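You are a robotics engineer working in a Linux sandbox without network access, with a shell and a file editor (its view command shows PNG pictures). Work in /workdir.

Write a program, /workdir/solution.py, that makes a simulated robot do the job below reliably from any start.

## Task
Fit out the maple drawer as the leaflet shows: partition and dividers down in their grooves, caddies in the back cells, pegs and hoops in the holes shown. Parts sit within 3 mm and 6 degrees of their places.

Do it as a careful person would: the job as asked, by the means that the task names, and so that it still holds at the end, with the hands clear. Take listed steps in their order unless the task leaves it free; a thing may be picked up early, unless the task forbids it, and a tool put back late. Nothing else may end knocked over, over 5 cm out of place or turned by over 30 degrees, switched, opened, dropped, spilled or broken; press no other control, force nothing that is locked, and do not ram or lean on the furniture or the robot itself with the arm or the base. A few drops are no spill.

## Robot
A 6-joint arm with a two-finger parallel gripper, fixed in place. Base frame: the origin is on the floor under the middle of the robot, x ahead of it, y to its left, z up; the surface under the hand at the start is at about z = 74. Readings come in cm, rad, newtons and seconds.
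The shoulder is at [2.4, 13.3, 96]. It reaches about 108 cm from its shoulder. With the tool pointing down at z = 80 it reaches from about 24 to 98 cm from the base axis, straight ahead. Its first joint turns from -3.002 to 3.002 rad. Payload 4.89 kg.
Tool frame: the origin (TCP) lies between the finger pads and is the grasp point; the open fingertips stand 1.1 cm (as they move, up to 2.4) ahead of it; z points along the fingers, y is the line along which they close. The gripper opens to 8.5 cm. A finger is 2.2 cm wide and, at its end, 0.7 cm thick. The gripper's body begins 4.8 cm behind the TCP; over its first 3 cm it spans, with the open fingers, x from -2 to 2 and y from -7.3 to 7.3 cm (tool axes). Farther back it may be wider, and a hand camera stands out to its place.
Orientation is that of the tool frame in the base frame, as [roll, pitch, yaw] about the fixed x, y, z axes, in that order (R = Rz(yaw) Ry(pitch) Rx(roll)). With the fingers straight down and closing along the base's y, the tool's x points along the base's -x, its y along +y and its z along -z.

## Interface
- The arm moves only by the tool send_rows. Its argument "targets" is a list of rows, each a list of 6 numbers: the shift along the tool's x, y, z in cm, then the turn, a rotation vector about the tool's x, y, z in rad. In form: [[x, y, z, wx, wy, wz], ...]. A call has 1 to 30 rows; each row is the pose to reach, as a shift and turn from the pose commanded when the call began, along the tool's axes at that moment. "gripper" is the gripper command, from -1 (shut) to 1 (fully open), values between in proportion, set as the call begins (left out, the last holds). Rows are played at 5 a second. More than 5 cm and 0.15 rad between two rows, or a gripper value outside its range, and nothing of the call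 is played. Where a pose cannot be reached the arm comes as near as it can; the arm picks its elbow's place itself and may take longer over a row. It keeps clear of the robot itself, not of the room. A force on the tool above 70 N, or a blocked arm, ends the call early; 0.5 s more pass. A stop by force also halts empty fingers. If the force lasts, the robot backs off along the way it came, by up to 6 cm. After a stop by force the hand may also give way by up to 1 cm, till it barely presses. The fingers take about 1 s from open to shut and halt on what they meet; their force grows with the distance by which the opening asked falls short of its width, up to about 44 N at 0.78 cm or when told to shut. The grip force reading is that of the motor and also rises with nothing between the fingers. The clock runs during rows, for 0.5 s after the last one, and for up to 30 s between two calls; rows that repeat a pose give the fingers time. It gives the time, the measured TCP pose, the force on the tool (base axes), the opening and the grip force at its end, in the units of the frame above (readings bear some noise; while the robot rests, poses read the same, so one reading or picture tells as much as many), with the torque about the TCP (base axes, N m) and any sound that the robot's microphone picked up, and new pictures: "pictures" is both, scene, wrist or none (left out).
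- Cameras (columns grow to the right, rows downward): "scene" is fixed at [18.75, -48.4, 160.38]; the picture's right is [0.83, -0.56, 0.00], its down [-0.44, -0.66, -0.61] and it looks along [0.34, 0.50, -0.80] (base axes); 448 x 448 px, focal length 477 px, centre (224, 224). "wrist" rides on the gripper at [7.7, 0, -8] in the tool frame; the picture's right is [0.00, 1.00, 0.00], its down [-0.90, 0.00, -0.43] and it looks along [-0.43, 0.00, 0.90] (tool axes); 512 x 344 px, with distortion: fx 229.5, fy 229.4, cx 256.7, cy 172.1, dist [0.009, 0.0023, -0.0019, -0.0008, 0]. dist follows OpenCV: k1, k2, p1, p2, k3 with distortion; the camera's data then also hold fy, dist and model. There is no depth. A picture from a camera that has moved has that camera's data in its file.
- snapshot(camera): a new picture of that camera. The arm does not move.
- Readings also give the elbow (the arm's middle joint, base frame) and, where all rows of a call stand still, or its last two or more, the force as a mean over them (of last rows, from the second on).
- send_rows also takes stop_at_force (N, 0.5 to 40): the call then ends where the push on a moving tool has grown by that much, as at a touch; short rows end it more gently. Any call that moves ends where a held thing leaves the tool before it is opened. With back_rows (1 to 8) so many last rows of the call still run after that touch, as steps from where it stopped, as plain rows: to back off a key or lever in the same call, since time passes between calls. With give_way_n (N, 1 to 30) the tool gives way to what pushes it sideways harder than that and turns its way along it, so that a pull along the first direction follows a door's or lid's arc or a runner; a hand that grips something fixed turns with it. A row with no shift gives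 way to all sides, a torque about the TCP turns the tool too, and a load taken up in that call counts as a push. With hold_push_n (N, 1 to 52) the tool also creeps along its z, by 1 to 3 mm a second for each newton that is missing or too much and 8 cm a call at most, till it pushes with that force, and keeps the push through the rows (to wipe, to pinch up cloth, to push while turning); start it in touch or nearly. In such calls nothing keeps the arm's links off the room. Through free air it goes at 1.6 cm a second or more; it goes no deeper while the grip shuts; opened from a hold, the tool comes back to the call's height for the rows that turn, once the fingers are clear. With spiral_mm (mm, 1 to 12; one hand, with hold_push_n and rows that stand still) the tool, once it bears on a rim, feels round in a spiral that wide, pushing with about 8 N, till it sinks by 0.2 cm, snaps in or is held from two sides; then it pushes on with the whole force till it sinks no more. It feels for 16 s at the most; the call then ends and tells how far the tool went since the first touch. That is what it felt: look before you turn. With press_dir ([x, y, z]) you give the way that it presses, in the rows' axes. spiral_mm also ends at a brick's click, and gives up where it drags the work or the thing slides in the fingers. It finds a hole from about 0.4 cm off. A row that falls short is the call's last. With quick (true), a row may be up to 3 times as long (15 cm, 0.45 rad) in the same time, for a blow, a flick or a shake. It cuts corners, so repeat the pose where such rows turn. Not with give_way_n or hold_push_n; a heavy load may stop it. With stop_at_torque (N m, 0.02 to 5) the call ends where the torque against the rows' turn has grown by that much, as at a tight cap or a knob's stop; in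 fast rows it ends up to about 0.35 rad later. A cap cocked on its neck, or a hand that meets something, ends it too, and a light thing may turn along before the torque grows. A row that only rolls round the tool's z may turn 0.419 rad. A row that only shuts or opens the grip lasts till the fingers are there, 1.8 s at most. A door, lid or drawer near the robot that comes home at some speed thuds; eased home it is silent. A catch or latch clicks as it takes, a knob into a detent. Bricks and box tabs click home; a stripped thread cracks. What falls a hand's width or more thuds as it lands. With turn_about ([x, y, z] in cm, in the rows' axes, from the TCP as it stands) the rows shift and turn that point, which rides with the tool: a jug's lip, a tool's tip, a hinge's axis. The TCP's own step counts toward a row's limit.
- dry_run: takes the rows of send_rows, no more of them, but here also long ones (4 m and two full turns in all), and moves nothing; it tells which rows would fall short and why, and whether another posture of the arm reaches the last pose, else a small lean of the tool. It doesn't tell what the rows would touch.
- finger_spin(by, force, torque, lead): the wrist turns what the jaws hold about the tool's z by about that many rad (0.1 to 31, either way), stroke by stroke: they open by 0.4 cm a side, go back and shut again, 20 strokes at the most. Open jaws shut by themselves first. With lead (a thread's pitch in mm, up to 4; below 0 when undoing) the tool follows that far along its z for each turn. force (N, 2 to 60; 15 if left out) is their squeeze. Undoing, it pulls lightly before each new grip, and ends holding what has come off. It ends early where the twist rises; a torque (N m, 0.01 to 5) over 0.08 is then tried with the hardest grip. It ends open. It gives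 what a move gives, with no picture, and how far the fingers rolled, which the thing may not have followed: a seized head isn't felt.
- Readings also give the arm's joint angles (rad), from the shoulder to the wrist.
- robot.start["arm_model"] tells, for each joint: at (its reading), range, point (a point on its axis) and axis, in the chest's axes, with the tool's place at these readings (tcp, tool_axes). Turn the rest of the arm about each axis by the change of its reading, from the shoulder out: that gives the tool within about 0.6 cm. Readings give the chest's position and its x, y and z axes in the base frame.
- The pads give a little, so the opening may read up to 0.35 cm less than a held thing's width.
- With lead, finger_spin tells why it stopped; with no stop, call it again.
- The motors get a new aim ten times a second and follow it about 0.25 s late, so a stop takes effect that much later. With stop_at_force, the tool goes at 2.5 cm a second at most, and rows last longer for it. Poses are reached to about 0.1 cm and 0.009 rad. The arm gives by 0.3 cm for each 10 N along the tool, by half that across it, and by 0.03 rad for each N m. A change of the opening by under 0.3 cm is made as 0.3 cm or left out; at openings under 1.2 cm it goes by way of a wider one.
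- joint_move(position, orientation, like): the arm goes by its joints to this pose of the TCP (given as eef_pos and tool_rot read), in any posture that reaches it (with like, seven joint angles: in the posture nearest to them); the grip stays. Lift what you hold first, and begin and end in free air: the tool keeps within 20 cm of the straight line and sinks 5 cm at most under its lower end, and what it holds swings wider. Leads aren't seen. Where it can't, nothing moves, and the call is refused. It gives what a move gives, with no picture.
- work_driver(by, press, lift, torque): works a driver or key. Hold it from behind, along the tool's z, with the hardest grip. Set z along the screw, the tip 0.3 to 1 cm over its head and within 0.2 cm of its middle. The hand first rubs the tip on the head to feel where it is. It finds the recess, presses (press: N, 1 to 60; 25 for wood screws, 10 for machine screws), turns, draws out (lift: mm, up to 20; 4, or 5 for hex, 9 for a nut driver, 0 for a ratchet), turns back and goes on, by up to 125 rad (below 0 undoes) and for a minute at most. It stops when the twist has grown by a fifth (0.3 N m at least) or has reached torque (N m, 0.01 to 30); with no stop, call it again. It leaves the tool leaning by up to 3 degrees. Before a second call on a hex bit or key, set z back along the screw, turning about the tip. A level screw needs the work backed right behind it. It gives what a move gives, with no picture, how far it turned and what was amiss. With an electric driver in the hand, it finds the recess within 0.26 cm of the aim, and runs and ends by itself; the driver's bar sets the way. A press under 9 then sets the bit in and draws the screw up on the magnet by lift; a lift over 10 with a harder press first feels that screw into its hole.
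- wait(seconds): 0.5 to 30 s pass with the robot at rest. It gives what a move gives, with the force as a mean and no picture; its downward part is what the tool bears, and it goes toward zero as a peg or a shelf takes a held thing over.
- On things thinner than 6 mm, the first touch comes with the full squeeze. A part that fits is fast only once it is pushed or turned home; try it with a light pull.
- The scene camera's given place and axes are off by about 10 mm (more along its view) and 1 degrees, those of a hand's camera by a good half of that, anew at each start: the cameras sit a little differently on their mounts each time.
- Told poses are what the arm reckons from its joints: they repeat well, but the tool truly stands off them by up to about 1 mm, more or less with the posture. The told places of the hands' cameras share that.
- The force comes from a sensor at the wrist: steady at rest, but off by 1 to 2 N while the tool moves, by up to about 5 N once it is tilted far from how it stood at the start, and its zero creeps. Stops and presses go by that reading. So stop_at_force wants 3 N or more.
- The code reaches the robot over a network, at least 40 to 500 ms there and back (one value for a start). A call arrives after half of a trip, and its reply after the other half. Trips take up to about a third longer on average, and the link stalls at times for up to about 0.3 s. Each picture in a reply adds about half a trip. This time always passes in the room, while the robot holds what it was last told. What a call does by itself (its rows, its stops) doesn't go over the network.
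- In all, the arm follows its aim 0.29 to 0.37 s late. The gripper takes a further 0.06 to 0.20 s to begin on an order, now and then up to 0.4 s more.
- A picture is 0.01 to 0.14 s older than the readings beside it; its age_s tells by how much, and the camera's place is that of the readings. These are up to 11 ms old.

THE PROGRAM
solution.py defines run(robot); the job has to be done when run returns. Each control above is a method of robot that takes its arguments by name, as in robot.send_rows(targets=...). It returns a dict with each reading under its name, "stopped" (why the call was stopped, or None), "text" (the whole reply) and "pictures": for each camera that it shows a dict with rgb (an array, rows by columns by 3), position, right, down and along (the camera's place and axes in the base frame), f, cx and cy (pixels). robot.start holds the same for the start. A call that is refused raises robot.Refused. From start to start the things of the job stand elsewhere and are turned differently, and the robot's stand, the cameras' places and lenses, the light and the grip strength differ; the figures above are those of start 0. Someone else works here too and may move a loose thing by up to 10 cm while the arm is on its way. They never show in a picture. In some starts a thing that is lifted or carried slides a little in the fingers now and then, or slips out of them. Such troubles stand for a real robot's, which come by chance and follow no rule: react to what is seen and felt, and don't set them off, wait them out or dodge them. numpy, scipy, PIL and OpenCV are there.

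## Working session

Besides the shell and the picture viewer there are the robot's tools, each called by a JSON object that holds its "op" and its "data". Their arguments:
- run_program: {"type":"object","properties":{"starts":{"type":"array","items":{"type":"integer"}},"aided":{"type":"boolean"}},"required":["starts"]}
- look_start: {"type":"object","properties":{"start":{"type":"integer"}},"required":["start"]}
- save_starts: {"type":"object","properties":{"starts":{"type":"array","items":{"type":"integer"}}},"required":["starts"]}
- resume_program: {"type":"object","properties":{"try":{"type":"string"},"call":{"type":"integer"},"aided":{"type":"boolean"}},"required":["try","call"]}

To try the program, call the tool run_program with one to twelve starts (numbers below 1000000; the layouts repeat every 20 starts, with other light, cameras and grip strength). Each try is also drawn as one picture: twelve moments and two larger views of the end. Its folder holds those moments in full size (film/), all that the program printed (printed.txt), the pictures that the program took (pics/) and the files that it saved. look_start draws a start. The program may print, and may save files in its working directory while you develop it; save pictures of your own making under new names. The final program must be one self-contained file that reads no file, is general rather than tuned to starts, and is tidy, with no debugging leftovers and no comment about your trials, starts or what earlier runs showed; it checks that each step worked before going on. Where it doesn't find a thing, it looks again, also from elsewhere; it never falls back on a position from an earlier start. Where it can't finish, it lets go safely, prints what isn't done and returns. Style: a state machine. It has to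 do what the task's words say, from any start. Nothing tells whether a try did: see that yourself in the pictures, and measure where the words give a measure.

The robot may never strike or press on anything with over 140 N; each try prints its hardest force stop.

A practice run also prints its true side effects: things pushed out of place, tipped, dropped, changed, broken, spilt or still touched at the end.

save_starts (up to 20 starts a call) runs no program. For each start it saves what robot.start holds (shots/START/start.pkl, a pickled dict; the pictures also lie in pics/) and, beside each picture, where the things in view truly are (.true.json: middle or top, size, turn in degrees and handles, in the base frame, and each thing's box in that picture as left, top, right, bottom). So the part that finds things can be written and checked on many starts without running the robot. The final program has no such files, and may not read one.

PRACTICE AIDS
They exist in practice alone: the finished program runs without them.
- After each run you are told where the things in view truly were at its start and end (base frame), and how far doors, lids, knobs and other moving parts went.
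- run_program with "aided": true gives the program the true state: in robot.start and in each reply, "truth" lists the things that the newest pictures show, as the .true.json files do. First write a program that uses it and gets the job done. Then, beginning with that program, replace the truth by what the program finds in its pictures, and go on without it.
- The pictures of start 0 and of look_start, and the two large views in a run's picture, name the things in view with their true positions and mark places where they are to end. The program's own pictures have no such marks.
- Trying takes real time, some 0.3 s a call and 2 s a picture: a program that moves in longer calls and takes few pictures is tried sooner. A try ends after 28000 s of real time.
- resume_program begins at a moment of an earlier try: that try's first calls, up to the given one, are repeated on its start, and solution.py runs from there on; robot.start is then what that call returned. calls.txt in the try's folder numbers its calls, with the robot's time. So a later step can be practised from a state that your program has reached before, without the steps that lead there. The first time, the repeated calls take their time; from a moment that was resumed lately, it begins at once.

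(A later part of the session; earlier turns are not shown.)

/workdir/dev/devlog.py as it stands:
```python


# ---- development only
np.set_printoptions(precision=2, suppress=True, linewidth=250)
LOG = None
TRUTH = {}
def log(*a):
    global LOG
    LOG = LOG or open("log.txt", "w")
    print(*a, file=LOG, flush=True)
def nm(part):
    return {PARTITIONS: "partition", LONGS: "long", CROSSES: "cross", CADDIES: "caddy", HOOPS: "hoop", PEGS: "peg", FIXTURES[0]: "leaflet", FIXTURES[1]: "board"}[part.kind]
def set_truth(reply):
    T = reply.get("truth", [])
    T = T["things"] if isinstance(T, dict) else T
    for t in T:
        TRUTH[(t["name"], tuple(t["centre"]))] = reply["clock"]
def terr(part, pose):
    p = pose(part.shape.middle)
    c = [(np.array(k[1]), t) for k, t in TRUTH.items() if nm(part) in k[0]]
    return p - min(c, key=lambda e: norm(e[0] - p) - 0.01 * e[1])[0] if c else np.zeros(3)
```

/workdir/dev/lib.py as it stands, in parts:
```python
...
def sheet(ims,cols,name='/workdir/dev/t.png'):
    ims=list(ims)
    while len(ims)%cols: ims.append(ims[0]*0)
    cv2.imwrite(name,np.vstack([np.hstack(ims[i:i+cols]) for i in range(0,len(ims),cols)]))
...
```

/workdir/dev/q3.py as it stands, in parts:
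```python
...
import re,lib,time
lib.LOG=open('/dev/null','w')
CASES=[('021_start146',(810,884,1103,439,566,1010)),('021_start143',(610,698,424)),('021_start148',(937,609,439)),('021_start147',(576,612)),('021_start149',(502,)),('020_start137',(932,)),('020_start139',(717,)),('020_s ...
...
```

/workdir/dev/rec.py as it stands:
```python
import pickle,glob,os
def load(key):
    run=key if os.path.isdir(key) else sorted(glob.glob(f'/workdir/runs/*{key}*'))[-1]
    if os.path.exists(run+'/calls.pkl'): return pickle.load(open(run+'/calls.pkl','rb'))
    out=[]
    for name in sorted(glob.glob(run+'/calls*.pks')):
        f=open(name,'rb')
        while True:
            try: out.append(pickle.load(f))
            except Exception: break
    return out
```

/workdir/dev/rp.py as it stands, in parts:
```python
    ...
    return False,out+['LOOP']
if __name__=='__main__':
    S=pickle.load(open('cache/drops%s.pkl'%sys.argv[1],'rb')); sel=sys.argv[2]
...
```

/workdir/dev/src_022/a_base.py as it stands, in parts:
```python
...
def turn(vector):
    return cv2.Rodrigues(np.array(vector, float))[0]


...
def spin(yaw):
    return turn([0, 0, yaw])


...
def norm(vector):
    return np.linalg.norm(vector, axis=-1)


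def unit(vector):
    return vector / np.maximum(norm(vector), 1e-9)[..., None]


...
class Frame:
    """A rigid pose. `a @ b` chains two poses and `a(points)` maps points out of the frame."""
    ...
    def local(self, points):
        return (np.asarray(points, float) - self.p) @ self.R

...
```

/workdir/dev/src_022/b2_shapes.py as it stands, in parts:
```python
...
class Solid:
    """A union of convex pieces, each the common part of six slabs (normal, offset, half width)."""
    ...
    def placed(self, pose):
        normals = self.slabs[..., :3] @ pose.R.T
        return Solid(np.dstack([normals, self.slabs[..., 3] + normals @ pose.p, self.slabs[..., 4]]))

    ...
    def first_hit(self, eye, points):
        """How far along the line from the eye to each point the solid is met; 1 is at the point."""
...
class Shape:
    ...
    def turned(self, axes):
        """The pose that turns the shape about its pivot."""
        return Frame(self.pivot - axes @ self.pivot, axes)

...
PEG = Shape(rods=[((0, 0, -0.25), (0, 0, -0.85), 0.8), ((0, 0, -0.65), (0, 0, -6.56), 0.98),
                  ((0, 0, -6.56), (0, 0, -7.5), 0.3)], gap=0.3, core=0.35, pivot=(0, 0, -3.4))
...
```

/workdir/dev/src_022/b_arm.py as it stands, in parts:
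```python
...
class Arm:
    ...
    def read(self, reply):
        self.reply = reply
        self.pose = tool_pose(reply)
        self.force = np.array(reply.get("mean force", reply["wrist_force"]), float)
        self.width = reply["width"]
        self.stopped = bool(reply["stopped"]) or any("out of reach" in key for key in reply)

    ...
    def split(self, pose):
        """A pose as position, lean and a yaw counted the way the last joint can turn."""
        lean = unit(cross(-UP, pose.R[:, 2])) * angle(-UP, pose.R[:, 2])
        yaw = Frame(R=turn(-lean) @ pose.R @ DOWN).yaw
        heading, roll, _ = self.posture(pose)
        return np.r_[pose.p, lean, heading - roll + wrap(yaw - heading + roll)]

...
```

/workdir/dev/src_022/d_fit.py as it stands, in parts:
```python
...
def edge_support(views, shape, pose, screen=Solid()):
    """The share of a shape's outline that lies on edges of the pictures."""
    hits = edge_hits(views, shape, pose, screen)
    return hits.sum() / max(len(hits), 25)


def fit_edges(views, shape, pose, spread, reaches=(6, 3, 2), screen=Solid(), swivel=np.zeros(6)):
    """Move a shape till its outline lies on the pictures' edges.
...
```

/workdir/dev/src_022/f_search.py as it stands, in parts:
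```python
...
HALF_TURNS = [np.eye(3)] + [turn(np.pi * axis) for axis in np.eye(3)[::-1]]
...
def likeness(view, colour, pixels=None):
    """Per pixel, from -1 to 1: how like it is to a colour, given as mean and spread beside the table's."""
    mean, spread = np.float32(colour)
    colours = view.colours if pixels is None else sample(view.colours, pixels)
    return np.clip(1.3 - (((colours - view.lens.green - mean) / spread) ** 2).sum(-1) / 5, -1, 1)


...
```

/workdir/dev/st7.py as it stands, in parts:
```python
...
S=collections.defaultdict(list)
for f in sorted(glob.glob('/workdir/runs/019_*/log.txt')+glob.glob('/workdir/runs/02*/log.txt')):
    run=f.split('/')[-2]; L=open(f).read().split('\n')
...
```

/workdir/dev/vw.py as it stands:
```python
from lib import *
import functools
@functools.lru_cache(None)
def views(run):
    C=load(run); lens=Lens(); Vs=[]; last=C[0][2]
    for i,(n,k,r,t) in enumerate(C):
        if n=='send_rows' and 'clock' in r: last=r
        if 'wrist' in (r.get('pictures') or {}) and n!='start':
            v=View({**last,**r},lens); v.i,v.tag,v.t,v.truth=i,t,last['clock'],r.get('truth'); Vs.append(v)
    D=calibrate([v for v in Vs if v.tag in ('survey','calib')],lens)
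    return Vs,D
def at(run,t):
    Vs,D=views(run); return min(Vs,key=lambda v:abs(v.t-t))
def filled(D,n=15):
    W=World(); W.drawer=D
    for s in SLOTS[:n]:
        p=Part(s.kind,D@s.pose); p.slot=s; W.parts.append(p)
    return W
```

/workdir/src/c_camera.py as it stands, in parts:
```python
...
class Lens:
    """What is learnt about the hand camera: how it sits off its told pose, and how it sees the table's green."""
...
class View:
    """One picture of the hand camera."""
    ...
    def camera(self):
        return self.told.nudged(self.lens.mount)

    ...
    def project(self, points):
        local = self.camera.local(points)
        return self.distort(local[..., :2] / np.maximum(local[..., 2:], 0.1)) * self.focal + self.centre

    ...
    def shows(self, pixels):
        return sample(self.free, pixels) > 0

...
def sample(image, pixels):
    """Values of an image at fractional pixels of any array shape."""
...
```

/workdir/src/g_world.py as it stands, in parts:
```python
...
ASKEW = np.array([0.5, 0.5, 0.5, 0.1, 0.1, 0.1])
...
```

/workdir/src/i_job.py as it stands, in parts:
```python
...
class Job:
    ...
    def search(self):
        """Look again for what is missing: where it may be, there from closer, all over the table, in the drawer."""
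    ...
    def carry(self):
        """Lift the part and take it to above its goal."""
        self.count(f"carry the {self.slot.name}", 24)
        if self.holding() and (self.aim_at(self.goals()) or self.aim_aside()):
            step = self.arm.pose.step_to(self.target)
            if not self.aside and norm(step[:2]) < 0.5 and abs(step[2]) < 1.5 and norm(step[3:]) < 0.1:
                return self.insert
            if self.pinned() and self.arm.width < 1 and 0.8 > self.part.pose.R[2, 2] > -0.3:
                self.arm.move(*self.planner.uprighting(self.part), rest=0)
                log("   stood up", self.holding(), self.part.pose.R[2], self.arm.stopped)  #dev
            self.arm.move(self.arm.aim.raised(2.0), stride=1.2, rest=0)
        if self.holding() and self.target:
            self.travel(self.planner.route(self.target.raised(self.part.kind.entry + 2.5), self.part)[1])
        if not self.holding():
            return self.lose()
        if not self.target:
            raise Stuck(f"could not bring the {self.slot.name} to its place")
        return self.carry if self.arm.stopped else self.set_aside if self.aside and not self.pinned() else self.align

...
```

```bash
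cd /workdir/dev; export OMP_NUM_THREADS=1 OPENBLAS_NUM_THREADS=1; cat > p1.py <<'EOF'
# collect peg sightings: (run, pose, views)
from vw import *
import re,pickle,lib
lib.LOG=open('/dev/null','w')
out=[]
for d in sorted(glob.glob('/workdir/runs/019*')+glob.glob('/workdir/runs/02[0-3]_*')):
    run=os.path.basename(d); L=open(d+'/log.txt').read().split('\n'); ev=[]; last=None
    for i,l in enumerate(L):
        if 'chose' in l and 'True' in l:
            m=re.search(r'\[([^\]]*)\] \[([^\]]*)\] True',l); last=(np.array(m.group(1).split(),float),np.array(m.group(2).split(),float))
        m=re.match(r' *([0-9.]+) grasp peg',l)
        if m and last is not None: ev.append((float(m.group(1)),*last))
    ev=[e for k,e in enumerate(ev) if e[2][2]<0.9 or k==0 or k>3]
    if not ev: continue
    Vs,D=views(run)
    for t,mid,r2 in ev:
        k=min(range(len(Vs)),key=lambda j:abs(Vs[j].t-t)); use=[Vs[k],Vs[k+1]]
        tool=use[1].tool; 
        if norm(tool.p-mid)>6: continue
        best=None
        for yaw in np.arange(24)*np.pi/12 if r2[2]<0.9 else [0]:
            R=spin(yaw)@turn([0,np.arccos(np.clip(r2[2],-1,1)),0]); p=Frame(mid-R@PEG.middle,R)
            p=fit_edges(use,PEG,p,ASKEW,(7,4,2)); s=edge_support(use,PEG,p)
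            if best is None or s>best[0]: best=s,p
        far=[v for v in Vs[:k] if v.tag in('survey','search','set_aside','review') and v.shows(v.project(mid[None]))[0] and v.camera.local(mid)[2]>5]
        far=[v for v in far if v.tag!='survey' and v.t>t-80][-4:] or far[:9]
        def pack(v): return dict(rgb=v.rgb,cam=(v.camera.p,v.camera.R),tool=(v.tool.p,v.tool.R),w=v.width,f=v.focal,c=v.centre,dist=v.dist,green=v.lens.green,tag=v.tag)
        if r2[2]>0.9: far=far[:2]
        out.append((run,t,r2[2],best[0],best[1].p,best[1].R,[pack(v) for v in use+far]))
        print(run,t,r2,'%.2f'%best[0],len(far),flush=True)
    views.cache_clear()
pickle.dump(out,open('/workdir/dev/pegs.pkl','wb'))
EOF
time python p1.py 2>&1 | tail -100 | awk '{printf "%s; ",$0} END{print ""}' | sed 's/  */ /g'
```

```text
020_start136 1823.7 [-1. 0. 0.] 0.48 4; 020_start136 1909.1 [-1. 0. 0.] 0.79 4; 020_start137 1127.6 [-0. -0. 1.] 0.80 2; 020_start137 1225.0 [-1. 0. 0.] 0.77 4; 020_start137 1355.3 [ 0. -0. 1.] 0.87 1; 020_start137 1409.5 [-0.15 -0. 0.99] 0.67 2; 020_start137 1446.7 [-1. 0. 0.] 0.79 2; 020_start139 770.7 [-0. -0. 1.] 0.85 2; 020_start139 943.9 [-0. 0. 1.] 0.82 2; 020_start139 1177.7 [-0. 0. 1.] 0.85 2; 020_start140 760.3 [0. 0. 1.] 0.72 2; 020_start140 827.4 [-1. -0. -0.03] 0.48 4; 020_start140 970.0 [-1. -0. 0.] 0.74 9; 020_start140 1028.8 [-1. 0. 0.] 0.79 9; 020_start140 1091.7 [-1. -0. 0.] 0.54 4; 020_start140 1147.2 [-1. -0. 0.] 0.80 4; 020_start140 1215.5 [-1. -0. 0.] 0.81 4; 020_start141 1060.7 [0. 0. 1.] 0.82 1; 020_start141 1260.3 [-1. -0. -0.02] 0.72 4; 020_start141 1323.9 [-0. -0. 1.] 0.83 2; 020_start141 1358.2 [-1. -0. 0.] 0.48 4; 020_start141 1402.6 [-1. -0. 0.] 0.80 4; 021_start142 1032.7 [-0. 0. 1.] 0.86 2; 021_start142 1139.2 [-0.04 -0.07 -1. ] 0.69 2; 021_start142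 1190.7 [ 0.07 0.04 -1. ] 0.59 4; 021_start142 2344.9 [-0.04 -0.07 -1. ] 0.62 4; 021_start142 2412.6 [-0. 0. 1.] 0.82 2; 021_start142 2488.6 [-0.05 -0.06 -1. ] 0.59 1; 021_start142 2538.7 [ 0.09 -0.02 -1. ] 0.45 4; 021_start142 2611.8 [0. 0. 1.] 0.82 1; 021_start142 2680.6 [ 0.04 0.05 -1. ] 0.51 2; 021_start142 2746.2 [ 0.02 0.06 -1. ] 0.35 4; 021_start142 3146.6 [ 0. -0. 1.] 0.82 2; 021_start142 3175.9 [-0. -0. 1.] 0.85 2; 021_start142 3228.0 [ 0. -0. 1.] 0.82 2; 021_start142 3272.3 [0. 0. 1.] 0.84 2; 021_start143 768.9 [ 0. -0. 1.] 0.75 2; 021_start145 497.6 [-0. 0. 1.] 0.85 1; 021_start145 606.8 [-1. -0. -0.01] 0.69 4; 021_start145 698.2 [ 0. -0. 1.] 0.84 2; 021_start145 737.9 [-0. -0. 1.] 0.85 2; 021_start146 1948.2 [-0. -0. 1.] 0.79 2; 021_start146 2017.5 [-1. -0. -0.02] 0.66 4; 021_start146 2078.3 [-1. 0. -0.01] 0.64 4; 021_start146 2142.9 [-1. -0. -0.] 0.59 4; 021_start146 2208.1 [-1. 0. -0.03] 0.62 4; 021_start147 1342.8 [0. 0. 1.] 0.84 2; 021_start147 1587.0 [ 0. -0. 1.] 0.81 2; 021_start148 1040.8 [0. 0. 1.] 0.83 2; 021_start148 1218.8 [ 0. -0. 1.] 0.85 2; 021_start148 1262.4 [-1. 0. 0.] 0.20 1; 021_start148 1310.7 [-1. 0. 0.] 0.83 4; 021_start149 609.9 [-0. -0. 1.] 0.81 2; 021_start149 675.2 [-1. 0. -0.01] 0.76 4; 021_start149 730.1 [-1. -0. 0.] 0.80 4; 021_start149 810.9 [-1. 0. 0.] 0.76 9; 021_start149 844.1 [ 0. -0. 1.] 0.85 2; 021_start149 885.1 [-0. -0. 1.] 0.84 2; 022_start150 568.0 [0. 0. 1.] 0.79 2; 022_start151 406.3 [-0. -0. 1.] 0.84 2; 022_start151 605.5 [-1. -0. -0.04] 0.74 1; 022_start151 746.8 [-0. -0. 1.] 0.81 2; 022_start151 777.1 [-1. -0. 0.] 0.81 9; 022_start152 415.9 [-0. -0. 1.] 0.83 2; 022_start153 500.5 [0. 0. 1.] 0.86 2; 022_start153 800.9 [-0.27 0. 0.96] 0.12 2; 022_start153 883.2 [-1. -0. 0.01] 0.75 4; 022_start153 969.2 [-1. -0. 0.] 0.76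 4; 022_start154 487.5 [0. 0. 1.] 0.81 2; 022_start156 818.6 [-0. 0. 1.] 0.76 2; 022_start157 558.8 [-0. 0. 1.] 0.84 2; 022_start158 621.8 [ 0. -0. 1.] 0.77 2; 022_start159 415.1 [-0. 0. 1.] 0.83 2; 022_start160 473.7 [0. 0. 1.] 0.67 2; 022_start160 540.8 [-1. -0. -0.] 0.68 4; 022_start161 778.8 [-0. 0. 1.] 0.80 2; 023_start162 621.5 [-0. 0. 1.] 0.86 2; 023_start163 2300.5 [-0. 0. 1.] 0.83 2; 023_start163 2542.7 [-1. 0. 0.] 0.80 9; 023_start163 2593.3 [-1. -0. 0.] 0.82 4; 023_start163 2856.1 [-0.97 -0. 0.23] 0.29 4; 023_start164 776.8 [0. 0. 1.] 0.80 2; 023_start164 1104.9 [-1. -0. 0.] 0.77 4; 023_start164 1436.3 [ 0. -0. 1.] 0.82 2; 023_start164 1559.8 [-1. -0. -0.] 0.83 9; 023_start165 576.7 [-0. 0. 1.] 0.85 2; 023_start166 692.3 [-0. -0. 1.] 0.81 2; 023_start166 1125.2 [-1. -0. 0.02] 0.59 7; 023_start166 1194.3 [-1. 0. 0.] 0.90 4; 023_start166 1328.8 [ 0. -0. 1.] 0.61 2; 023_start167 993.9 [-0. 0. 1.] 0.85 2; 023_start168 1625.2 [-0. 0. 1.] 0.83 2; 023_start168 1915.8 [-1. -0. 0.01] 0.70 9; 023_start168 2048.7 [-1. -0. 0.] 0.78 1; 023_start168 2080.0 [-0. 0. 1.] 0.84 2; 023_start168 2171.2 [ 0. -0. 1.] 0.83 2; 023_start168 2254.8 [-0.53 -0. 0.85] 0.69 9; 023_start168 2379.8 [-0.36 -0. 0.93] 0.70 2; 023_start169 604.5 [0. 0. 1.] 0.83 2; 023_start169 797.4 [-1. -0. -0.] 0.73 7; 
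real	0m51.515s
user	0m46.762s
sys	0m2.901s
```

```bash
cd /workdir/dev; export OMP_NUM_THREADS=1 OPENBLAS_NUM_THREADS=1; cat > p2.py <<'EOF'
from lib import *
import pickle
def unpack(d):
    v=View.__new__(View); v.rgb=d['rgb']; v.lens=Lens(); v.lens.green=d['green']; v.told=Frame(*d['cam']); v.tool=Frame(*d['tool']); v.width=d['w']; v.focal=d['f']; v.centre=d['c']; v.dist=d['dist']; v.size=np.array(v.rgb.shape[1::-1]); v.tag=d['tag']; return v
DATA=pickle.load(open('/workdir/dev/pegs.pkl','rb'))
def crop(v,pose,text,n=36,out=100):
    c=v.project(pose(PEG.pivot)[None])[0]; half=max(12,5.0*v.focal[0]/norm(pose(PEG.pivot)-v.camera.p)); s=out/2/half
    M=np.array([[s,0,out/2-s*c[0]],[0,s,out/2-s*c[1]]]); im=cv2.warpAffine(np.clip(v.rgb[:,:,::-1]*1.2,0,255).astype(np.uint8),M,(out,out),flags=cv2.INTER_CUBIC)
    q=(v.project(pose([[0,0,-8.6]]))[0]-c)*s+out/2; cv2.circle(im,tuple(int(x) for x in q),2,(0,0,255),-1)
    cv2.putText(im,text,(1,10),0,.36,(0,255,255),1); return im
if __name__=='__main__':
    ims=[]
    for k,(run,t,up,s,p,R,vs) in enumerate(DATA):
        if abs(up)<0.9 and s>0.45:
            pose=Frame(p,R); vs=[unpack(d) for d in vs]
            ims+=[crop(vs[0],pose,str(k)),crop(vs[1],pose,'')]
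    print(len(DATA),len(ims)); sheet(ims,12)
EOF
python p2.py
```

```text
120 90
```

View /workdir/dev/t.png

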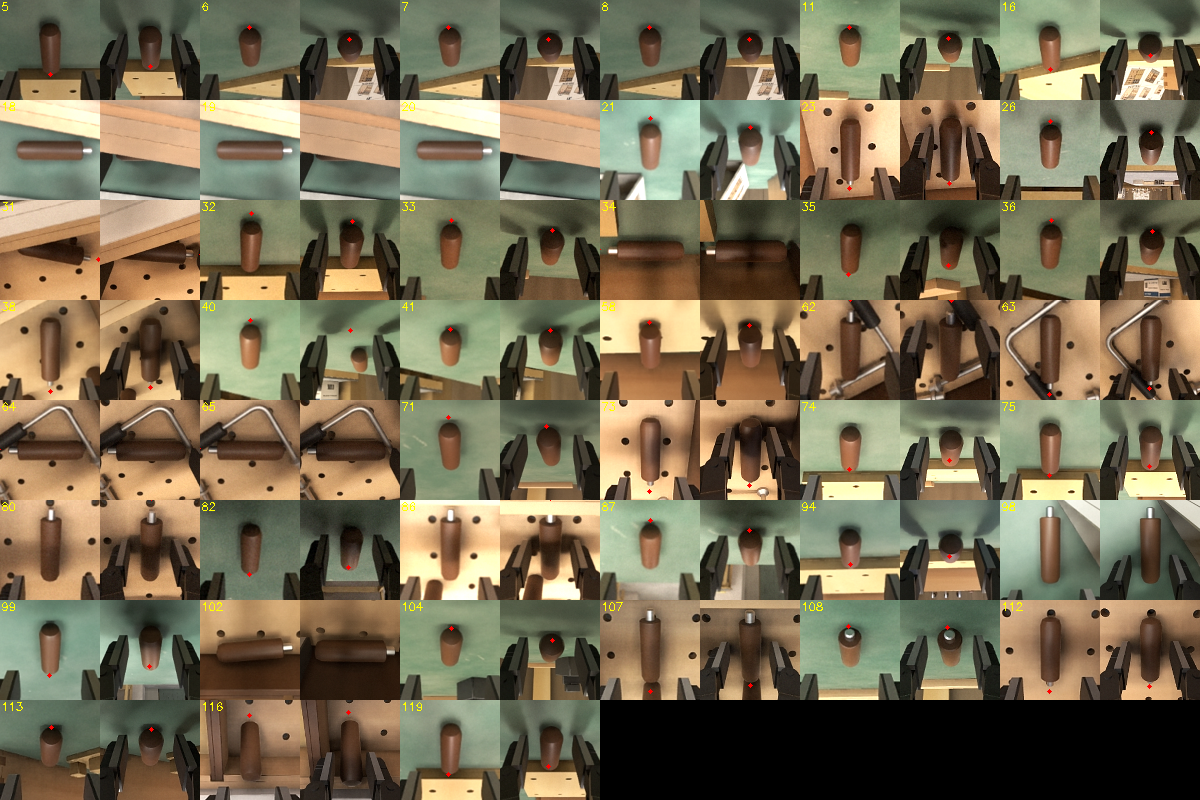

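```bash
cd /workdir/dev; export OMP_NUM_THREADS=1 OPENBLAS_NUM_THREADS=1; sed -n 1,74p ../src/b2_shapes.py | grep -n "def first_hit" -A22; cat > p3.py <<'EOF'
from p2 import *
STEEL=(0.17,0.07,0.45),(0.07,0.08,0.42)
def pin_share(views,pose,screen,verbose=False):
    screen,tip,votes=screen+PEG.solid.placed(pose),pose([0,0,-7.15]),[]
    for view in views:
        front=tip+0.55*unit(view.camera.p-tip)
        pixels=view.project(front+np.array(list(itertools.product((-0.4,-.2,0,.2,0.4),repeat=2)))@view.camera.R.T[:2])
        if view.shows(pixels).all() and screen.first_hit(view.camera.p,front[None])[0]>=1:
            like=likeness(view,STEEL,pixels); votes.append(like.max())
            if verbose: print('      ',view.tag[:4],'%.2f'%like.max(),sample(view.colours,pixels)[like.argmax()]-view.lens.green)
    return votes
if __name__=='__main__':
  for k,(run,t,up,s,p,R,vs) in enumerate(DATA):
    if s>0.45:
        pose=Frame(p,R); vs=[unpack(d) for d in vs]; ends=[]
        for axes in HALF_TURNS[::2]:
            q=fit_edges(vs[:2],PEG,pose@PEG.turned(axes),ASKEW,(3,2)); ends.append(q)
        if abs(up)>0.9 and k%4: continue
        print(k,'%.1f'%up,*['| %s %s'%(np.array(pin_share(vs[:2],q,Solid())).round(1),np.array(pin_share(vs[2:],q,Solid())).round(1)) for q in ends])
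EOF
python p3.py | sed 's/  */ /g'
```

```text
56:    def first_hit(self, eye, points):
57-        """How far along the line from the eye to each point the solid is met; 1 is at the point."""
58-        start, hits = self.heights(eye), []
59-        for batch in np.array_split(points, 1 + len(points) * len(self.slabs) // 40000):
60-            slope = self.heights(batch) - start
61-            slope[np.abs(slope) < 1e-6] = 1e-6
62-            middle, half = -start / slope, (self.slabs[..., 4].T[..., None] - 0.03) / np.abs(slope)
63-            enter, leave = (middle - half).max(0), (middle + half).min(0)
64-            hits.append(np.where((enter < leave) & (enter > 0.03), enter, 9.0).min(0, initial=9.0))
65-        return np.concatenate(hits)
66-
67-
68-class Shape:
69-    """Boxes (low corner, high corner[, pose]) and rods (end, end, radius) that make one body.
70-
71-    gap: the spacing of points on its edges; core: how deep its colour is sure; pivot: the middle of its thick part;
72-    radii: about how far it reaches from each of its axes.
73-    """
74-
0 1.0 | [] [] | [-0.3 -0.1] [-0.8 0.1]
4 1.0 | [] [] | [-0.6 -0. ] [0.3 0.5]
5 0.0 | [] [1. 1. 1. 1. 1. 1.] | [-1. -1.] [0.7 0.8 0.8]
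6 0.0 | [-1. -1.] [-0.6 0.5 0.9 0.9] | [] [1. 1. 1.]
7 0.0 | [-1. -1.] [0.4 0.6 0.9 1. ] | [] [1. 1. 1. 1.]
8 0.0 | [-1. -1.] [0.5 0.5 0.8 0.9] | [] [1. 1. 1. 1.]
11 0.0 | [-1. -1.] [0.4 0.6 0. 0.4 0.6 1. 0.5] | [] [-0.2 0.2 0.4 0.1 0.3 0.3 0.8 1. ]
12 1.0 | [] [] | [0.8 0.9] [0.9 0.4]
16 0.0 | [] [1.] | [-1. -1.] []
18 0.0 | [ 1. -1.] [-1.] | [-0.1] [0.2]
19 0.0 | [ 1. -1.] [1. 0.7 1. 1. ] | [0.] [0.2 0.1 0.6 0.5]
20 0.0 | [ 1. -1.] [1. 0.8 1. 1. ] | [-0.2] [-0. 0.2 0.5 0.5]
21 0.0 | [-1. -1.] [ 0.5 0.7 -0. 0.3] | [] [1. 1. 1. 1.]
23 0.0 | [] [1. 1. 1. 1.] | [-1. -1.] [0.3 0.7 0.7]
24 1.0 | [] [] | [-0.4 0.3] []
26 0.0 | [-1. -1.] [-0.6 -0.9] | [] []
28 1.0 | [] [] | [0.5 0.1] [1. 1.]
31 -0.0 | [0.9 0.9] [1. 1. 1. 1.] | [-0.7] [-1. 0.1 0.3 -1. ]
32 0.0 | [-1. -1.] [0.6 0.6 0.4 0.5 0.4 0. ] | [] [1. 1. 0.9 1. 1. 1. 1. 1. 1. ]
33 0.0 | [-1. -1.] [-0. 0.4 0.3 0.8 -0. 0.2 -0.1 -0. ] | [] [-0.3 -0.5 -0.3 -0.3 -0.1 -0.8 -0.6 -0.7]
34 0.0 | [1. 1.] [1. 0.5 1. 1. ] | [-0.1] [0. 0.7 0.1 0.1]
35 0.0 | [] [1. 0.9 1. 1. ] | [-1. -1.] [-0. 0.8 -0.4 0.6]
36 0.0 | [-1. -1.] [-1. 1. 0.4 0.6] | [] [1. 1. 0.9]
38 -0.0 | [] [1. 1. 1. 1.] | [-0.3 -0.7] [ 0.1 0.2 -1. ]
40 0.0 | [-1. -0.1] [-0. 0.9 0.4 0.7] | [] [1. 1. 1.]
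41 0.0 | [-1. -1.] [ 0.8 0.7 -0.3 0.7] | [] [1. 1. 1. 1.]
44 -1.0 | [-1. -1.] [-0.2 0.6 -0.9 -1. ] | [] []
48 -1.0 | [-1. 0.7] [-1. -1. -0.4 -1. ] | [] []
52 1.0 | [] [] | [ 0.4 -0.2] [-0.3 0.3]
56 1.0 | [] [] | [-0.7 0.6] [-0. -0.1]
58 -0.0 | [-1. -1.] [-0.7 -0.2 -0.3] | [] [1. 1. 1. 1.]
60 1.0 | [] [] | [-0.6 0.5] [0.9 0.5]
62 -0.0 | [1. 0.6] [1. 1. 1. 1.] | [] [1. 1. 1.]
63 -0.0 | [0.9] [1. 1. 1. 1.] | [1. 1.] [1. 1. 1. 1.]
64 -0.0 | [1. 1.] [1. 1. 1. 1.] | [1.] [1. 1. 1. 1.]
65 -0.0 | [1. 1.] [1. 1. 1. 1.] | [1.] [1. 1. 1. 1.]
68 1.0 | [] [] | [ 0.3 -0.3] [0.6 1. ]
71 0.0 | [-0.3 -1. ] [0.9 0.9 1. 1. ] | [] [1. 1. 1. 1.]
72 1.0 | [] [] | [-1. 1.] [ 0.1 -0.1]
73 -0.0 | [] [1. 1. 1. 1.] | [ 0.5 -1. ] [-0.9 0.5 0.6]
74 0.0 | [] [1. 1. 1.] | [-1. -1.] [-0.2 0.9 0.7 0.8]
75 0.0 | [] [1. 1. 1. 1. 1. 1. 1. 1. 1.] | [-0.8 -1. ] [0.7 0.6 0.8 0.7 0.7]
76 1.0 | [] [] | [-0.2 0.7] [0.6]
80 -0.0 | [1. 1.] [1.] | [] [-0.6]
82 0.0 | [] [-0.7 -0.6 -0.4 -0.4 -1. 1. 1. 1. 0.6] | [-1. -1.] [-0.9 -0.9 -0.5 -1. -0.4 0.4 0.3 -1. ]
84 1.0 | [] [] | [-0.3 0.2] [0.5]
86 0.0 | [1. 1.] [ 0.9 1. 1. -0.4] | [] [-0.8 0.9 0.7 0.2]
87 0.0 | [-1. -1.] [ 0.6 0.6 -0.3 0.6] | [] [1. 1. 1. 1.]
88 1.0 | [] [] | [-0.7 0.4] [ 1. -0.6]
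92 1.0 | [] [] | [0.1 1. ] [0.1 1. ]
94 -0.0 | [] [1. 1. 1. 1.] | [-1. -1.] [0.6 0.8]
96 1.0 | [] [] | [-0.3 0.8] [0.6 0.5]
98 0.0 | [1. 1.] [ 0.1 0.4 0.7 1. -1. -0. 1. 1. 1. ] | [-0.6] [-1.]
99 0.0 | [] [1. 1. 1. 1.] | [-1. -1.] [-0.6 0.7 0.5 -0.5]
102 0.0 | [1. 1.] [1. 1. 1. 1.] | [-1.] [-1. -0.9 -1. -0.8]
104 -0.0 | [-1. -1.] [0.7 0.7 0.5 0.6 0.6 0.9 1. 0.8] | [] [ 0.5 0.6 0.6 -1. 0.5 0.4 1. 1. 1. ]
107 0.0 | [] [ 0.3 0.2 0.7 0.3 0.5 -0.5 0.6] | [1. 1.] [ 0.1 -0.1 0.3 -0.4 -1. 0.4 -0.7]
108 0.0 | [1. 1.] [1. 1. 1.] | [] [0.6 0.6 0.1 0.7]
112 0.0 | [] [-0.1 -0.4 -0.6 -0.2 0.2 -0.2 -0.2 -0. ] | [-0. -0.4] [-0.3 -1. -0.4 -1. -0.5 -0.2 -0.2 0.1]
113 0.0 | [-1. -1.] [0.4] | [] [1.]
116 0.8 | [] [-0.3 -0.5 -0.7 -0.5 -0.5 0.1 -0.5] | [-0.2 0.2] [ 0.8 0.8 -0.5 1. 0.9 1. 1. ]
119 -0.0 | [] [0.8 1. 1. 1. 1. 1. 1. ] | [-0.8 -1. ] [0.8 0.9 1. ]
```

```bash
cd /workdir/dev; export OMP_NUM_THREADS=1 OPENBLAS_NUM_THREADS=1; cat > p4.py <<'EOF'
from p2 import *
import matplotlib; 
EOF
cat > p4.py <<'EOF'
from p2 import *
TRUE={5:0,6:1,7:1,8:1,11:1,16:0,18:0,19:0,20:0,21:1,23:0,26:1,31:0,32:1,33:1,34:0,35:0,36:1,38:0,40:1,41:1,58:1,62:0,71:1,73:0,74:0,75:0,80:0,82:0,86:0,87:1,94:0,98:0,99:0,102:0,104:1,107:1,108:0,112:0,113:1,119:0,109:1}
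GRID=np.array(list(itertools.product((-0.4,-.2,0,.2,0.4),repeat=2)))
def windows(views,pose,screen):
    screen,tip=screen+PEG.solid.placed(pose),pose([0,0,-7.15])
    for view in views:
        front=tip+0.55*unit(view.camera.p-tip); pixels=view.project(front+GRID@view.camera.R.T[:2])
        if view.shows(pixels).all() and screen.first_hit(view.camera.p,front[None])[0]>=1:
            yield view,sample(view.colours,pixels)-view.lens.green,norm(tip-view.camera.p)
out=[]
for k,(run,t,up,s,p,R,vs) in enumerate(DATA):
    if s>0.45 and (k in TRUE or up>0.99):
        pose=Frame(p,R); vs=[unpack(d) for d in vs]
        vs=vs[:2]+[v for v in vs[2:] if edge_support([v],PEG,pose)>0.4]
        for e,axes in enumerate(HALF_TURNS[::2]):
            q=fit_edges(vs[:2],PEG,pose@PEG.turned(axes),ASKEW,(3,2))
            for v,c,d in windows(vs,q,Solid()): out.append((k,TRUE.get(k,0)==e,up>0.9,v.tag,c,d))
pickle.dump(out,open('pegw.pkl','wb'))
im=np.full((500,1000,3),255,np.uint8)
for k,true,up,tag,c,d in out:
    b=c[np.argmax(c[:,2]+2*c[:,1])]; col=(0,160,0) if true else (255,0,0) if up else (0,0,255)
    cv2.circle(im,(int(150+500*b[0]),int(250-500*b[1])),3 if d<35 else 1,col,-1); cv2.circle(im,(int(750+200*b[2]),int(250-500*b[1])),3 if d<35 else 1,col,-1)
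cv2.line(im,(0,250),(1000,250),(0,0,0)); cv2.line(im,(150,0),(150,500),(0,0,0)); cv2.line(im,(750,0),(750,500),(0,0,0))
cv2.imwrite('t.png',im)
EOF
python p4.py
```

```text
(no output)
```

View /workdir/dev/t.png

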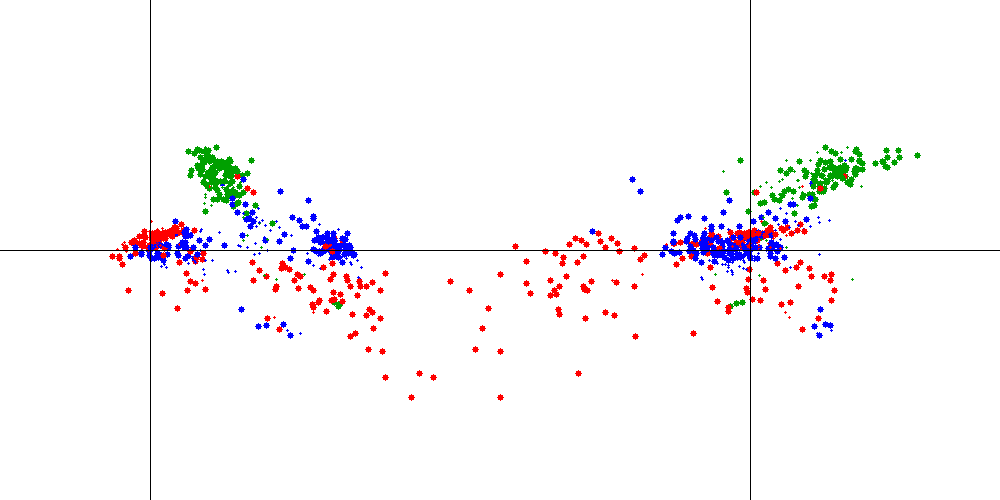

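```bash
cd /workdir/dev; export OMP_NUM_THREADS=1 OPENBLAS_NUM_THREADS=1; cat > p5.py <<'EOF'
import pickle,numpy as np,collections
out=pickle.load(open('pegw.pkl','rb')); np.set_printoptions(precision=1,suppress=True,linewidth=200)
for mean,spread in (((0.14,0.16,0.45),(0.06,0.04,0.3)),((0.14,0.17,0.5),(0.06,0.035,0.25)),((0.14,0.18,0.5),(0.06,0.04,0.3))):
    S=collections.defaultdict(lambda:[0,0]); T=[];F=[]; N=collections.defaultdict(lambda:[0,0])
    for k,true,up,tag,c,d in out:
        v=np.clip(1.3-(((c-mean)/spread)**2).sum(-1)/5,-1,1).max(); S[k][int(true)]+=v; (T if true else F).append(v)
        if tag in('approach','grasp'): N[k][int(true)]+=v
    print(mean,spread,'true<0: %d/%d'%(sum(np.array(T)<0),len(T)),'false>0: %d/%d'%(sum(np.array(F)>0),len(F)))
    print(' all',sorted((round(float(s[1]-s[0]),1),k) for k,s in S.items())[:12]); print(' near',sorted((round(float(s[1]-s[0]),1),k) for k,s in N.items())[:12])
print([(k,tag[:4],round(float(d))) for k,true,up,tag,c,d in out if not true and np.clip(1.3-(((c-mean)/spread)**2).sum(-1)/5,-1,1).max()>0])
print([(k,tag[:4],round(float(d))) for k,true,up,tag,c,d in out if true and np.clip(1.3-(((c-mean)/spread)**2).sum(-1)/5,-1,1).max()<0])
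EOF
python p5.py
```

```text
(0.14, 0.16, 0.45) (0.06, 0.04, 0.3) true<0: 14/156 false>0: 12/401
 all [(0.8, 9), (1.0, 18), (1.0, 29), (1.4, 37), (1.6, 49), (1.9, 95), (2.0, 24), (2.0, 30), (2.0, 33), (2.0, 52), (2.0, 54), (2.0, 62)]
 near [(0.0, 9), (0.2, 72), (0.4, 37), (0.6, 66), (0.9, 39), (1.0, 18), (1.0, 19), (1.0, 20), (1.1, 78), (1.3, 17), (1.3, 31), (1.3, 118)]
(0.14, 0.17, 0.5) (0.06, 0.035, 0.25) true<0: 21/156 false>0: 6/401
 all [(0.8, 18), (1.0, 29), (1.7, 9), (2.0, 24), (2.0, 30), (2.0, 33), (2.0, 37), (2.0, 49), (2.0, 52), (2.0, 54), (2.0, 80), (2.0, 107)]
 near [(-0.2, 31), (0.0, 9), (0.6, 72), (0.7, 20), (0.8, 18), (0.8, 19), (1.0, 37), (1.1, 62), (1.1, 66), (1.7, 39), (1.9, 78), (2.0, 0)]
(0.14, 0.18, 0.5) (0.06, 0.04, 0.3) true<0: 19/156 false>0: 8/401
 all [(0.8, 18), (1.0, 29), (1.5, 9), (1.9, 37), (2.0, 24), (2.0, 30), (2.0, 33), (2.0, 49), (2.0, 52), (2.0, 54), (2.0, 80), (2.0, 107)]
 near [(0.1, 9), (0.5, 31), (0.6, 72), (0.7, 19), (0.7, 20), (0.8, 18), (0.9, 37), (1.0, 66), (1.4, 62), (1.5, 39), (1.7, 78), (1.9, 17)]
[(9, 'gras', 11), (11, 'sear', 39), (29, 'sear', 42), (37, 'gras', 12), (62, 'sear', 33), (62, 'sear', 29), (62, 'sear', 33), (72, 'gras', 11)]
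[(5, 'surv', 74), (5, 'surv', 50), (18, 'gras', 12), (19, 'gras', 12), (19, 'sear', 33), (20, 'gras', 12), (23, 'sear', 31), (30, 'sear', 59), (31, 'appr', 17), (31, 'gras', 12), (49, 'sear', 60), (58, 'sear', 34), (75, 'surv', 75), (75, 'surv', 51), (86, 'revi', 37), (86, 'revi', 37), (87, 'set_', 35), (119, 'surv', 75), (119, 'surv', 51)]
```

```bash
cd /workdir; for f in runs/019*/log.txt runs/02[0-3]*/log.txt; do awk -v f=$(basename $(dirname $f)) '/^ *[0-9]+\.[0-9] /{st=$2; if(p&&st!="centre"){printf "%s %s -> %s", f, p, st; p=""; w=(st=="release"); if(!w)print ""}} /down /{d=$2} /sits peg/{ if(st=="insert") p="down "d" sup "$4" col "$6; else if(w&&st=="release"){print "  then sup",$4,"col",$6; w=0}}' $f; done | head -60
```

```text
019_start125 down -0.43 sup 0.79 col -0.61 -> release  then sup 0.83 col 0.28
019_start126 down -0.19 sup 0.82 col 0.85 -> release  then sup 0.84 col 0.92
019_start128 down -0.14 sup 0.53 col 0.70 -> release  then sup 0.60 col 0.88
019_start128 down 0.12 sup 0.50 col -0.11 -> release  then sup 0.67 col 0.96
019_start128 down -0.22 sup 0.64 col -0.23 -> release  then sup 0.62 col 0.12
019_start129 down -0.14 sup 0.80 col -0.74 -> release  then sup 0.82 col 0.19
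019_start129 down 0.10 sup 0.39 col 0.52 -> release  then sup 0.75 col 0.83
019_start131 down 0.21 sup 0.74 col 0.75 -> release  then sup 0.72 col 0.74
020_start136 down 0.49 sup 0.09 col 0.45 -> align
020_start136 down -0.25 sup 0.84 col 0.40 -> release  then sup 0.68 col 0.09
020_start139 down -0.24 sup 0.70 col -0.32 -> release  then sup 0.81 col 0.47
020_start139 down -0.31 sup 0.62 col 0.50 -> release  then sup 0.78 col 0.89
020_start140 down -0.09 sup 0.70 col -0.42 -> release  then sup 0.81 col 0.86
020_start140 down -0.15 sup 0.83 col 0.10 -> release  then sup 0.83 col 0.54
021_start142 down -0.27 sup 0.61 col -0.06 -> release  then sup 0.80 col 0.58
021_start145 down -0.18 sup 0.60 col -0.87 -> align
021_start145 down -0.13 sup 0.87 col -0.66 -> release  then sup 0.82 col 0.07
021_start145 down -0.37 sup 0.57 col 0.53 -> release  then sup 0.84 col 0.59
021_start145 down -0.30 sup 0.63 col -0.93 -> align
021_start148 down -0.14 sup 0.52 col -0.42 -> release  then sup 0.81 col 0.24
021_start149 down -0.17 sup 0.31 col 0.71 -> align
022_start150 down -0.28 sup 0.52 col 0.49 -> release  then sup 0.84 col 0.84
022_start151 down 0.25 sup 0.67 col 0.52 -> release  then sup 0.15 col 0.50
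022_start153 down -0.27 sup 0.71 col -0.57 -> release  then sup 0.82 col 0.16
022_start153 down -0.30 sup 0.53 col 0.09 -> release  then sup 0.81 col 0.72
022_start153 down 0.24 sup 0.17 col -0.39 -> align
022_start153 down 0.12 sup 0.06 col -0.55 -> align
022_start157 down -0.29 sup 0.53 col -0.26 -> release  then sup 0.76 col 0.86
022_start158 down -0.02 sup 0.64 col 0.79 -> release  then sup 0.80 col 0.94
022_start158 down -0.24 sup 0.77 col 0.70 -> release  then sup 0.76 col 0.95
022_start158 down -0.24 sup 0.63 col -0.38 -> release  then sup 0.77 col 0.83
022_start159 down -0.20 sup 0.55 col -0.65 -> release  then sup 0.80 col 0.01
023_start162 down -0.22 sup 0.86 col -0.59 -> release  then sup 0.83 col 0.13
023_start162 down -0.19 sup 0.59 col -0.43 -> align
023_start163 down -0.32 sup 0.15 col 0.48 -> align
023_start164 down -0.31 sup 0.78 col -0.12 -> release  then sup 0.83 col 0.59
023_start164 down 0.03 sup 0.57 col 0.68 -> release  then sup 0.77 col 0.81
023_start166 down 0.09 sup 0.44 col 0.54 -> release  then sup 0.39 col 0.85
023_start166 down 0.34 sup 0.04 col 0.80 -> carry
023_start166 down 0.20 sup 0.26 col 0.37 -> align
023_start167 down -0.10 sup 0.86 col -0.63 -> align
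023_start167 down -0.37 sup 0.58 col 0.21 -> release  then sup 0.71 col 0.83
023_start168 down -0.07 sup 0.48 col 0.90 -> release  then sup 0.69 col 0.79
023_start168 down -0.20 sup 0.17 col 0.66 -> align
023_start168 down -0.26 sup 0.22 col 0.54 -> align
023_start168 down 0.11 sup 0.38 col 0.18 -> align
```

```bash
cd /workdir; cat dev/rp.py; grep "chose\|find long" runs/022_start155/log.txt | sed 's/  */ /g' | sed -n 1,22p | cut -c1-150; cat dev/sim.py | head -60
```

```text
from sim import *
lib.LOG=open('/dev/null','w')
def state(run,n,p,R_):
    W,P=wrld(run); W.berths+=[(HOOP,q.pose@Frame(HOOP.foot)) for q in W.parts if q.kind is HOOPS]; fill(W,n); slot=SLOTS[n]
    part=min([q for q in W.parts if q.kind is slot.kind and not q.slot],key=lambda q:norm(q.middle-W.drawer.p))
    part.pose=part.kind.squared(Frame(p,R_)); part.views=[1]; P.arm.aim=Frame(part.middle+22*UP,hand_axes(0.5))
    return W,P,part,slot
def lean(t): return '%.2f'%angle(t.R[:,2],-UP)
def where(W,part): return '%s %s'%(W.drawer.local(part.middle).round(1),part.pose.R[2].round(1))
def recover(W,P,main,slot,steps=14):
    out=[]; seen=0
    for step in range(steps):
        if W.seated(main.pose,W.next_slot(main)): return True,out+['seated']
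        first=W.empty_slots()[0]
        k=main.kind if W.in_drawer(main) else first.kind; parts=[q for q in W.parts if q.kind is k and not q.slot]
        pl=P.plan(parts)
        if not pl: return False,out+['NONE']
        part=pl.part; tag='' if part is main else '<%s>'%nm(part); sl=W.next_slot(part); seen+=part is main
        if isinstance(pl,Shove):
            w=(pl.end.p-pl.start.p)*[1,1,0]; w=w-1.2*unit(w)*(not pl.drags); w=w/2 if part.kind is PEGS and pl.drags else w
            for k in range(6): part.pose=fall(W,part,part.pose.shifted(w/6+0.05*UP),T=0.3)
            part.pose=part.kind.squared(part.pose); out.append('shove%s %s'%(w[:2].round(),where(W,part)))
        else:
            aside=pl.aside; hold=pl.grip.tool.inverse()
            c_,e=P.place(part,hold,pl.grip.width,aside or W.goals(sl)); part.pose=e@hold; P.arm.aim=e; part.slot=None if aside else sl; part.views=[]
            (part is main or aside) and out.append(tag+'%s w%.1f c%.1f %s>%s'%('aside' if aside else 'direct',pl.grip.width,pl.cost,lean(pl.pick),lean(e))+(' '+where(W,part) if aside else ''))
            if not aside and part is main: return True,out
            part.pose=part.kind.squared(part.pose)
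        if seen>5: break
    return False,out+['LOOP']
if __name__=='__main__':
    S=pickle.load(open('cache/drops%s.pkl'%sys.argv[1],'rb')); sel=sys.argv[2]
    idx=eval(sel,dict(S=S,range=range,len=len))
    for i in idx:
        W,P,part,slot=state(*S[i]); t=time.time(); w0=where(W,part); ok,out=recover(W,P,part,slot)
        print('ok ' if ok else 'BAD',i,S[i][0][-3:],S[i][1],nm(part),w0,'|',' | '.join(out),'t%.0f'%(time.time()-t),flush=True)
 find long False 0.82,0.85/0.0 0.73,0.81/0.0 0.60,0.68/0.0 0.56,0.43/0.0
 find long False 0.73,0.81/0.0 0.35,0.80/0.0
 chose 0
 chose 1 [62.54 46.07 77.75] [0. 0. 1.] True
 chose 0
 chose 1 [62.53 50.26 77.58] [-0. 0. 1.] True [62.55 54.48 77.59] [0. 0. 1.] True
 chose 0
 chose 1 [62.55 54.48 77.59] [0. 0. 1.] True
 find long False 0.77,0.86/0.0*
 chose 0
 chose 1 [62.3 41.89 76.76] [0. 0.01 1. ] False
 chose 2 [62.3 41.89 76.76] [0. 0.01 1. ] False
 chose 3 [62.3 41.89 76.76] [0. 0.01 1. ] False
 chose 4 [62.3 41.89 76.76] [0. 0.01 1. ] False
 chose 5 [62.3 41.89 76.76] [0. 0.01 1. ] False
 chose 6 [62.3 41.89 76.76] [0. 0.01 1. ] False
 chose 7 [62.3 41.89 76.76] [0. 0.01 1. ] False
 chose 0
 chose 1 [62.3 41.9 76.73] [-0. -0. 1.] False
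 chose 2 [62.3 41.9 76.73] [-0. -0. 1.] False
 chose 3 [62.3 41.9 76.73] [-0. -0. 1.] False
 chose 4 [62.3 41.9 76.73] [-0. -0. 1.] False
from w import *
def points_of(shape):
    P=[shape.skin,shape.edges[0]]
    for line,axis,r in shape.rods:
        a,b=across(axis); P+=[line+r*(a*np.cos(t)+b*np.sin(t)) for t in np.arange(8)*np.pi/4]
    P=np.concatenate(P); return P[scattered(P,min(len(P),500))]
PTS={}
def fall(W,part,pose,v=(0,0,0),w=(0,0,0),mu=0.5,T=1.2):
    sh=part.shape
    if sh not in PTS:
        c=sh.middle+sh.size*np.random.default_rng(0).uniform(-.5,.5,(40000,3)); c=c[sh.solid.distance(c)<0]; com=c.mean(0); d=c-com
        PTS[sh]=(points_of(sh)-com,com,np.eye(3)*(d**2).sum(1).mean()-d.T@d/len(d))
    P,com,I=PTS[sh]; Ii=np.linalg.inv(I); x=pose(com); Rm=pose.R.copy(); v=np.array(v,float); w=np.array(w,float)
    S=solid_of(W.things(part)); S=S+Solid([[[0,0,1,64,10]]*6]); dt=4e-4; still=0
    for it in range(int(T/dt)):
        r=P@Rm.T
        if it%10==0:
            N=S.near(x,norm(sh.size)/2+2); g=N.gaps(r+x); lim=0.15+10*dt*(norm(v)+8*norm(w))
            pi,qi=np.nonzero(g<lim); sl=N.slabs[pi].astype(float)
        F=np.array([0,0,-981.]); M=np.zeros(3)
        if len(pi):
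            rr=r[qi]; h=np.einsum('nij,nj->ni',sl[...,:3],rr+x)-sl[...,3]; e=np.abs(h)-sl[...,4]; k=e.argmax(1); a=np.arange(len(k)); d=-e[a,k]; m=d>0
            if m.any():
                n=(sl[a,k,:3]*np.sign(h[a,k])[:,None])[m]; rr=rr[m]; d=d[m]; u=v+np.cross(w,rr); un=(u*n).sum(1); ut=u-un[:,None]*n
                fn=np.maximum(3e5*d-350*un,0)/max(1,len(d)/2); s=norm(ut)
                f=fn[:,None]*n-ut*np.minimum(mu*fn/(s+1e-6),600/len(d))[:,None]
                F+=f.sum(0); M=np.cross(rr,f).sum(0); w*=1-3*dt
        v+=F*dt; w+=Rm@Ii@Rm.T@(M-np.cross(w,Rm@I@Rm.T@w))*dt; x=x+v*dt; Rm=turn(w*dt)@Rm
        still=still+1 if norm(v)+5*norm(w)<2.5 else 0
        if still>150: break
    return Frame(x-Rm@com,Rm)
def sample_drop(W,P,part,slot,rng):
    """A rest pose after slipping somewhere on the way."""
    goal=nearest(W.goals(slot),part.pose); home=part.pose; u=rng.uniform()
    f=0 if u<0.25 else 1 if u>0.9 else rng.uniform(); end=goal.raised(part.kind.entry+2.5)
    top_=max(end.p[2],83.5+part.shape.size[2]); z=rng.uniform(home.p[2]+1,top_) if f==0 else rng.uniform(end.p[2]-1.3,top_) if f==1 else top_
    yaw=home.yaw+f*wrap(goal.yaw-home.yaw); p=home.p*(1-f)+goal.p*f
    pose=level(p[0]+rng.normal()*.15,p[1]+rng.normal()*.15,z,yaw)@Frame(R=turn(rng.normal(size=3)*.04))
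    v=unit((goal.p-home.p)*[1,1,0])*rng.uniform(5,22)*(0<f<1)
    return fall(W,part,pose,v,rng.normal(size=3)*1.0,mu=rng.uniform(.35,.8))
if __name__=='__main__':
    lib.LOG=open('/dev/null','w'); rng=np.random.default_rng(int(sys.argv[1])); out=[]
    for run in sys.argv[2:]:
        for n in (5,6,7,8,9,10,11,12,13,14):
            W,P=wrld(run); fill(W,n); slot=SLOTS[n]; t=time.time()
            part=min([p for p in W.parts if p.kind is slot.kind and not p.slot],key=lambda p:norm(p.middle-W.drawer.p))
            for k in range(2):
                q=sample_drop(W,P,part,slot,rng); out.append((run,n,q.p,q.R))
                print(run,n,nm(part),W.drawer.local(q(part.shape.middle)),q.R[2],'%.1f'%(time.time()-t),flush=True)
    pickle.dump(out,open('cache/drops%s.pkl'%sys.argv[1],'wb'))
```

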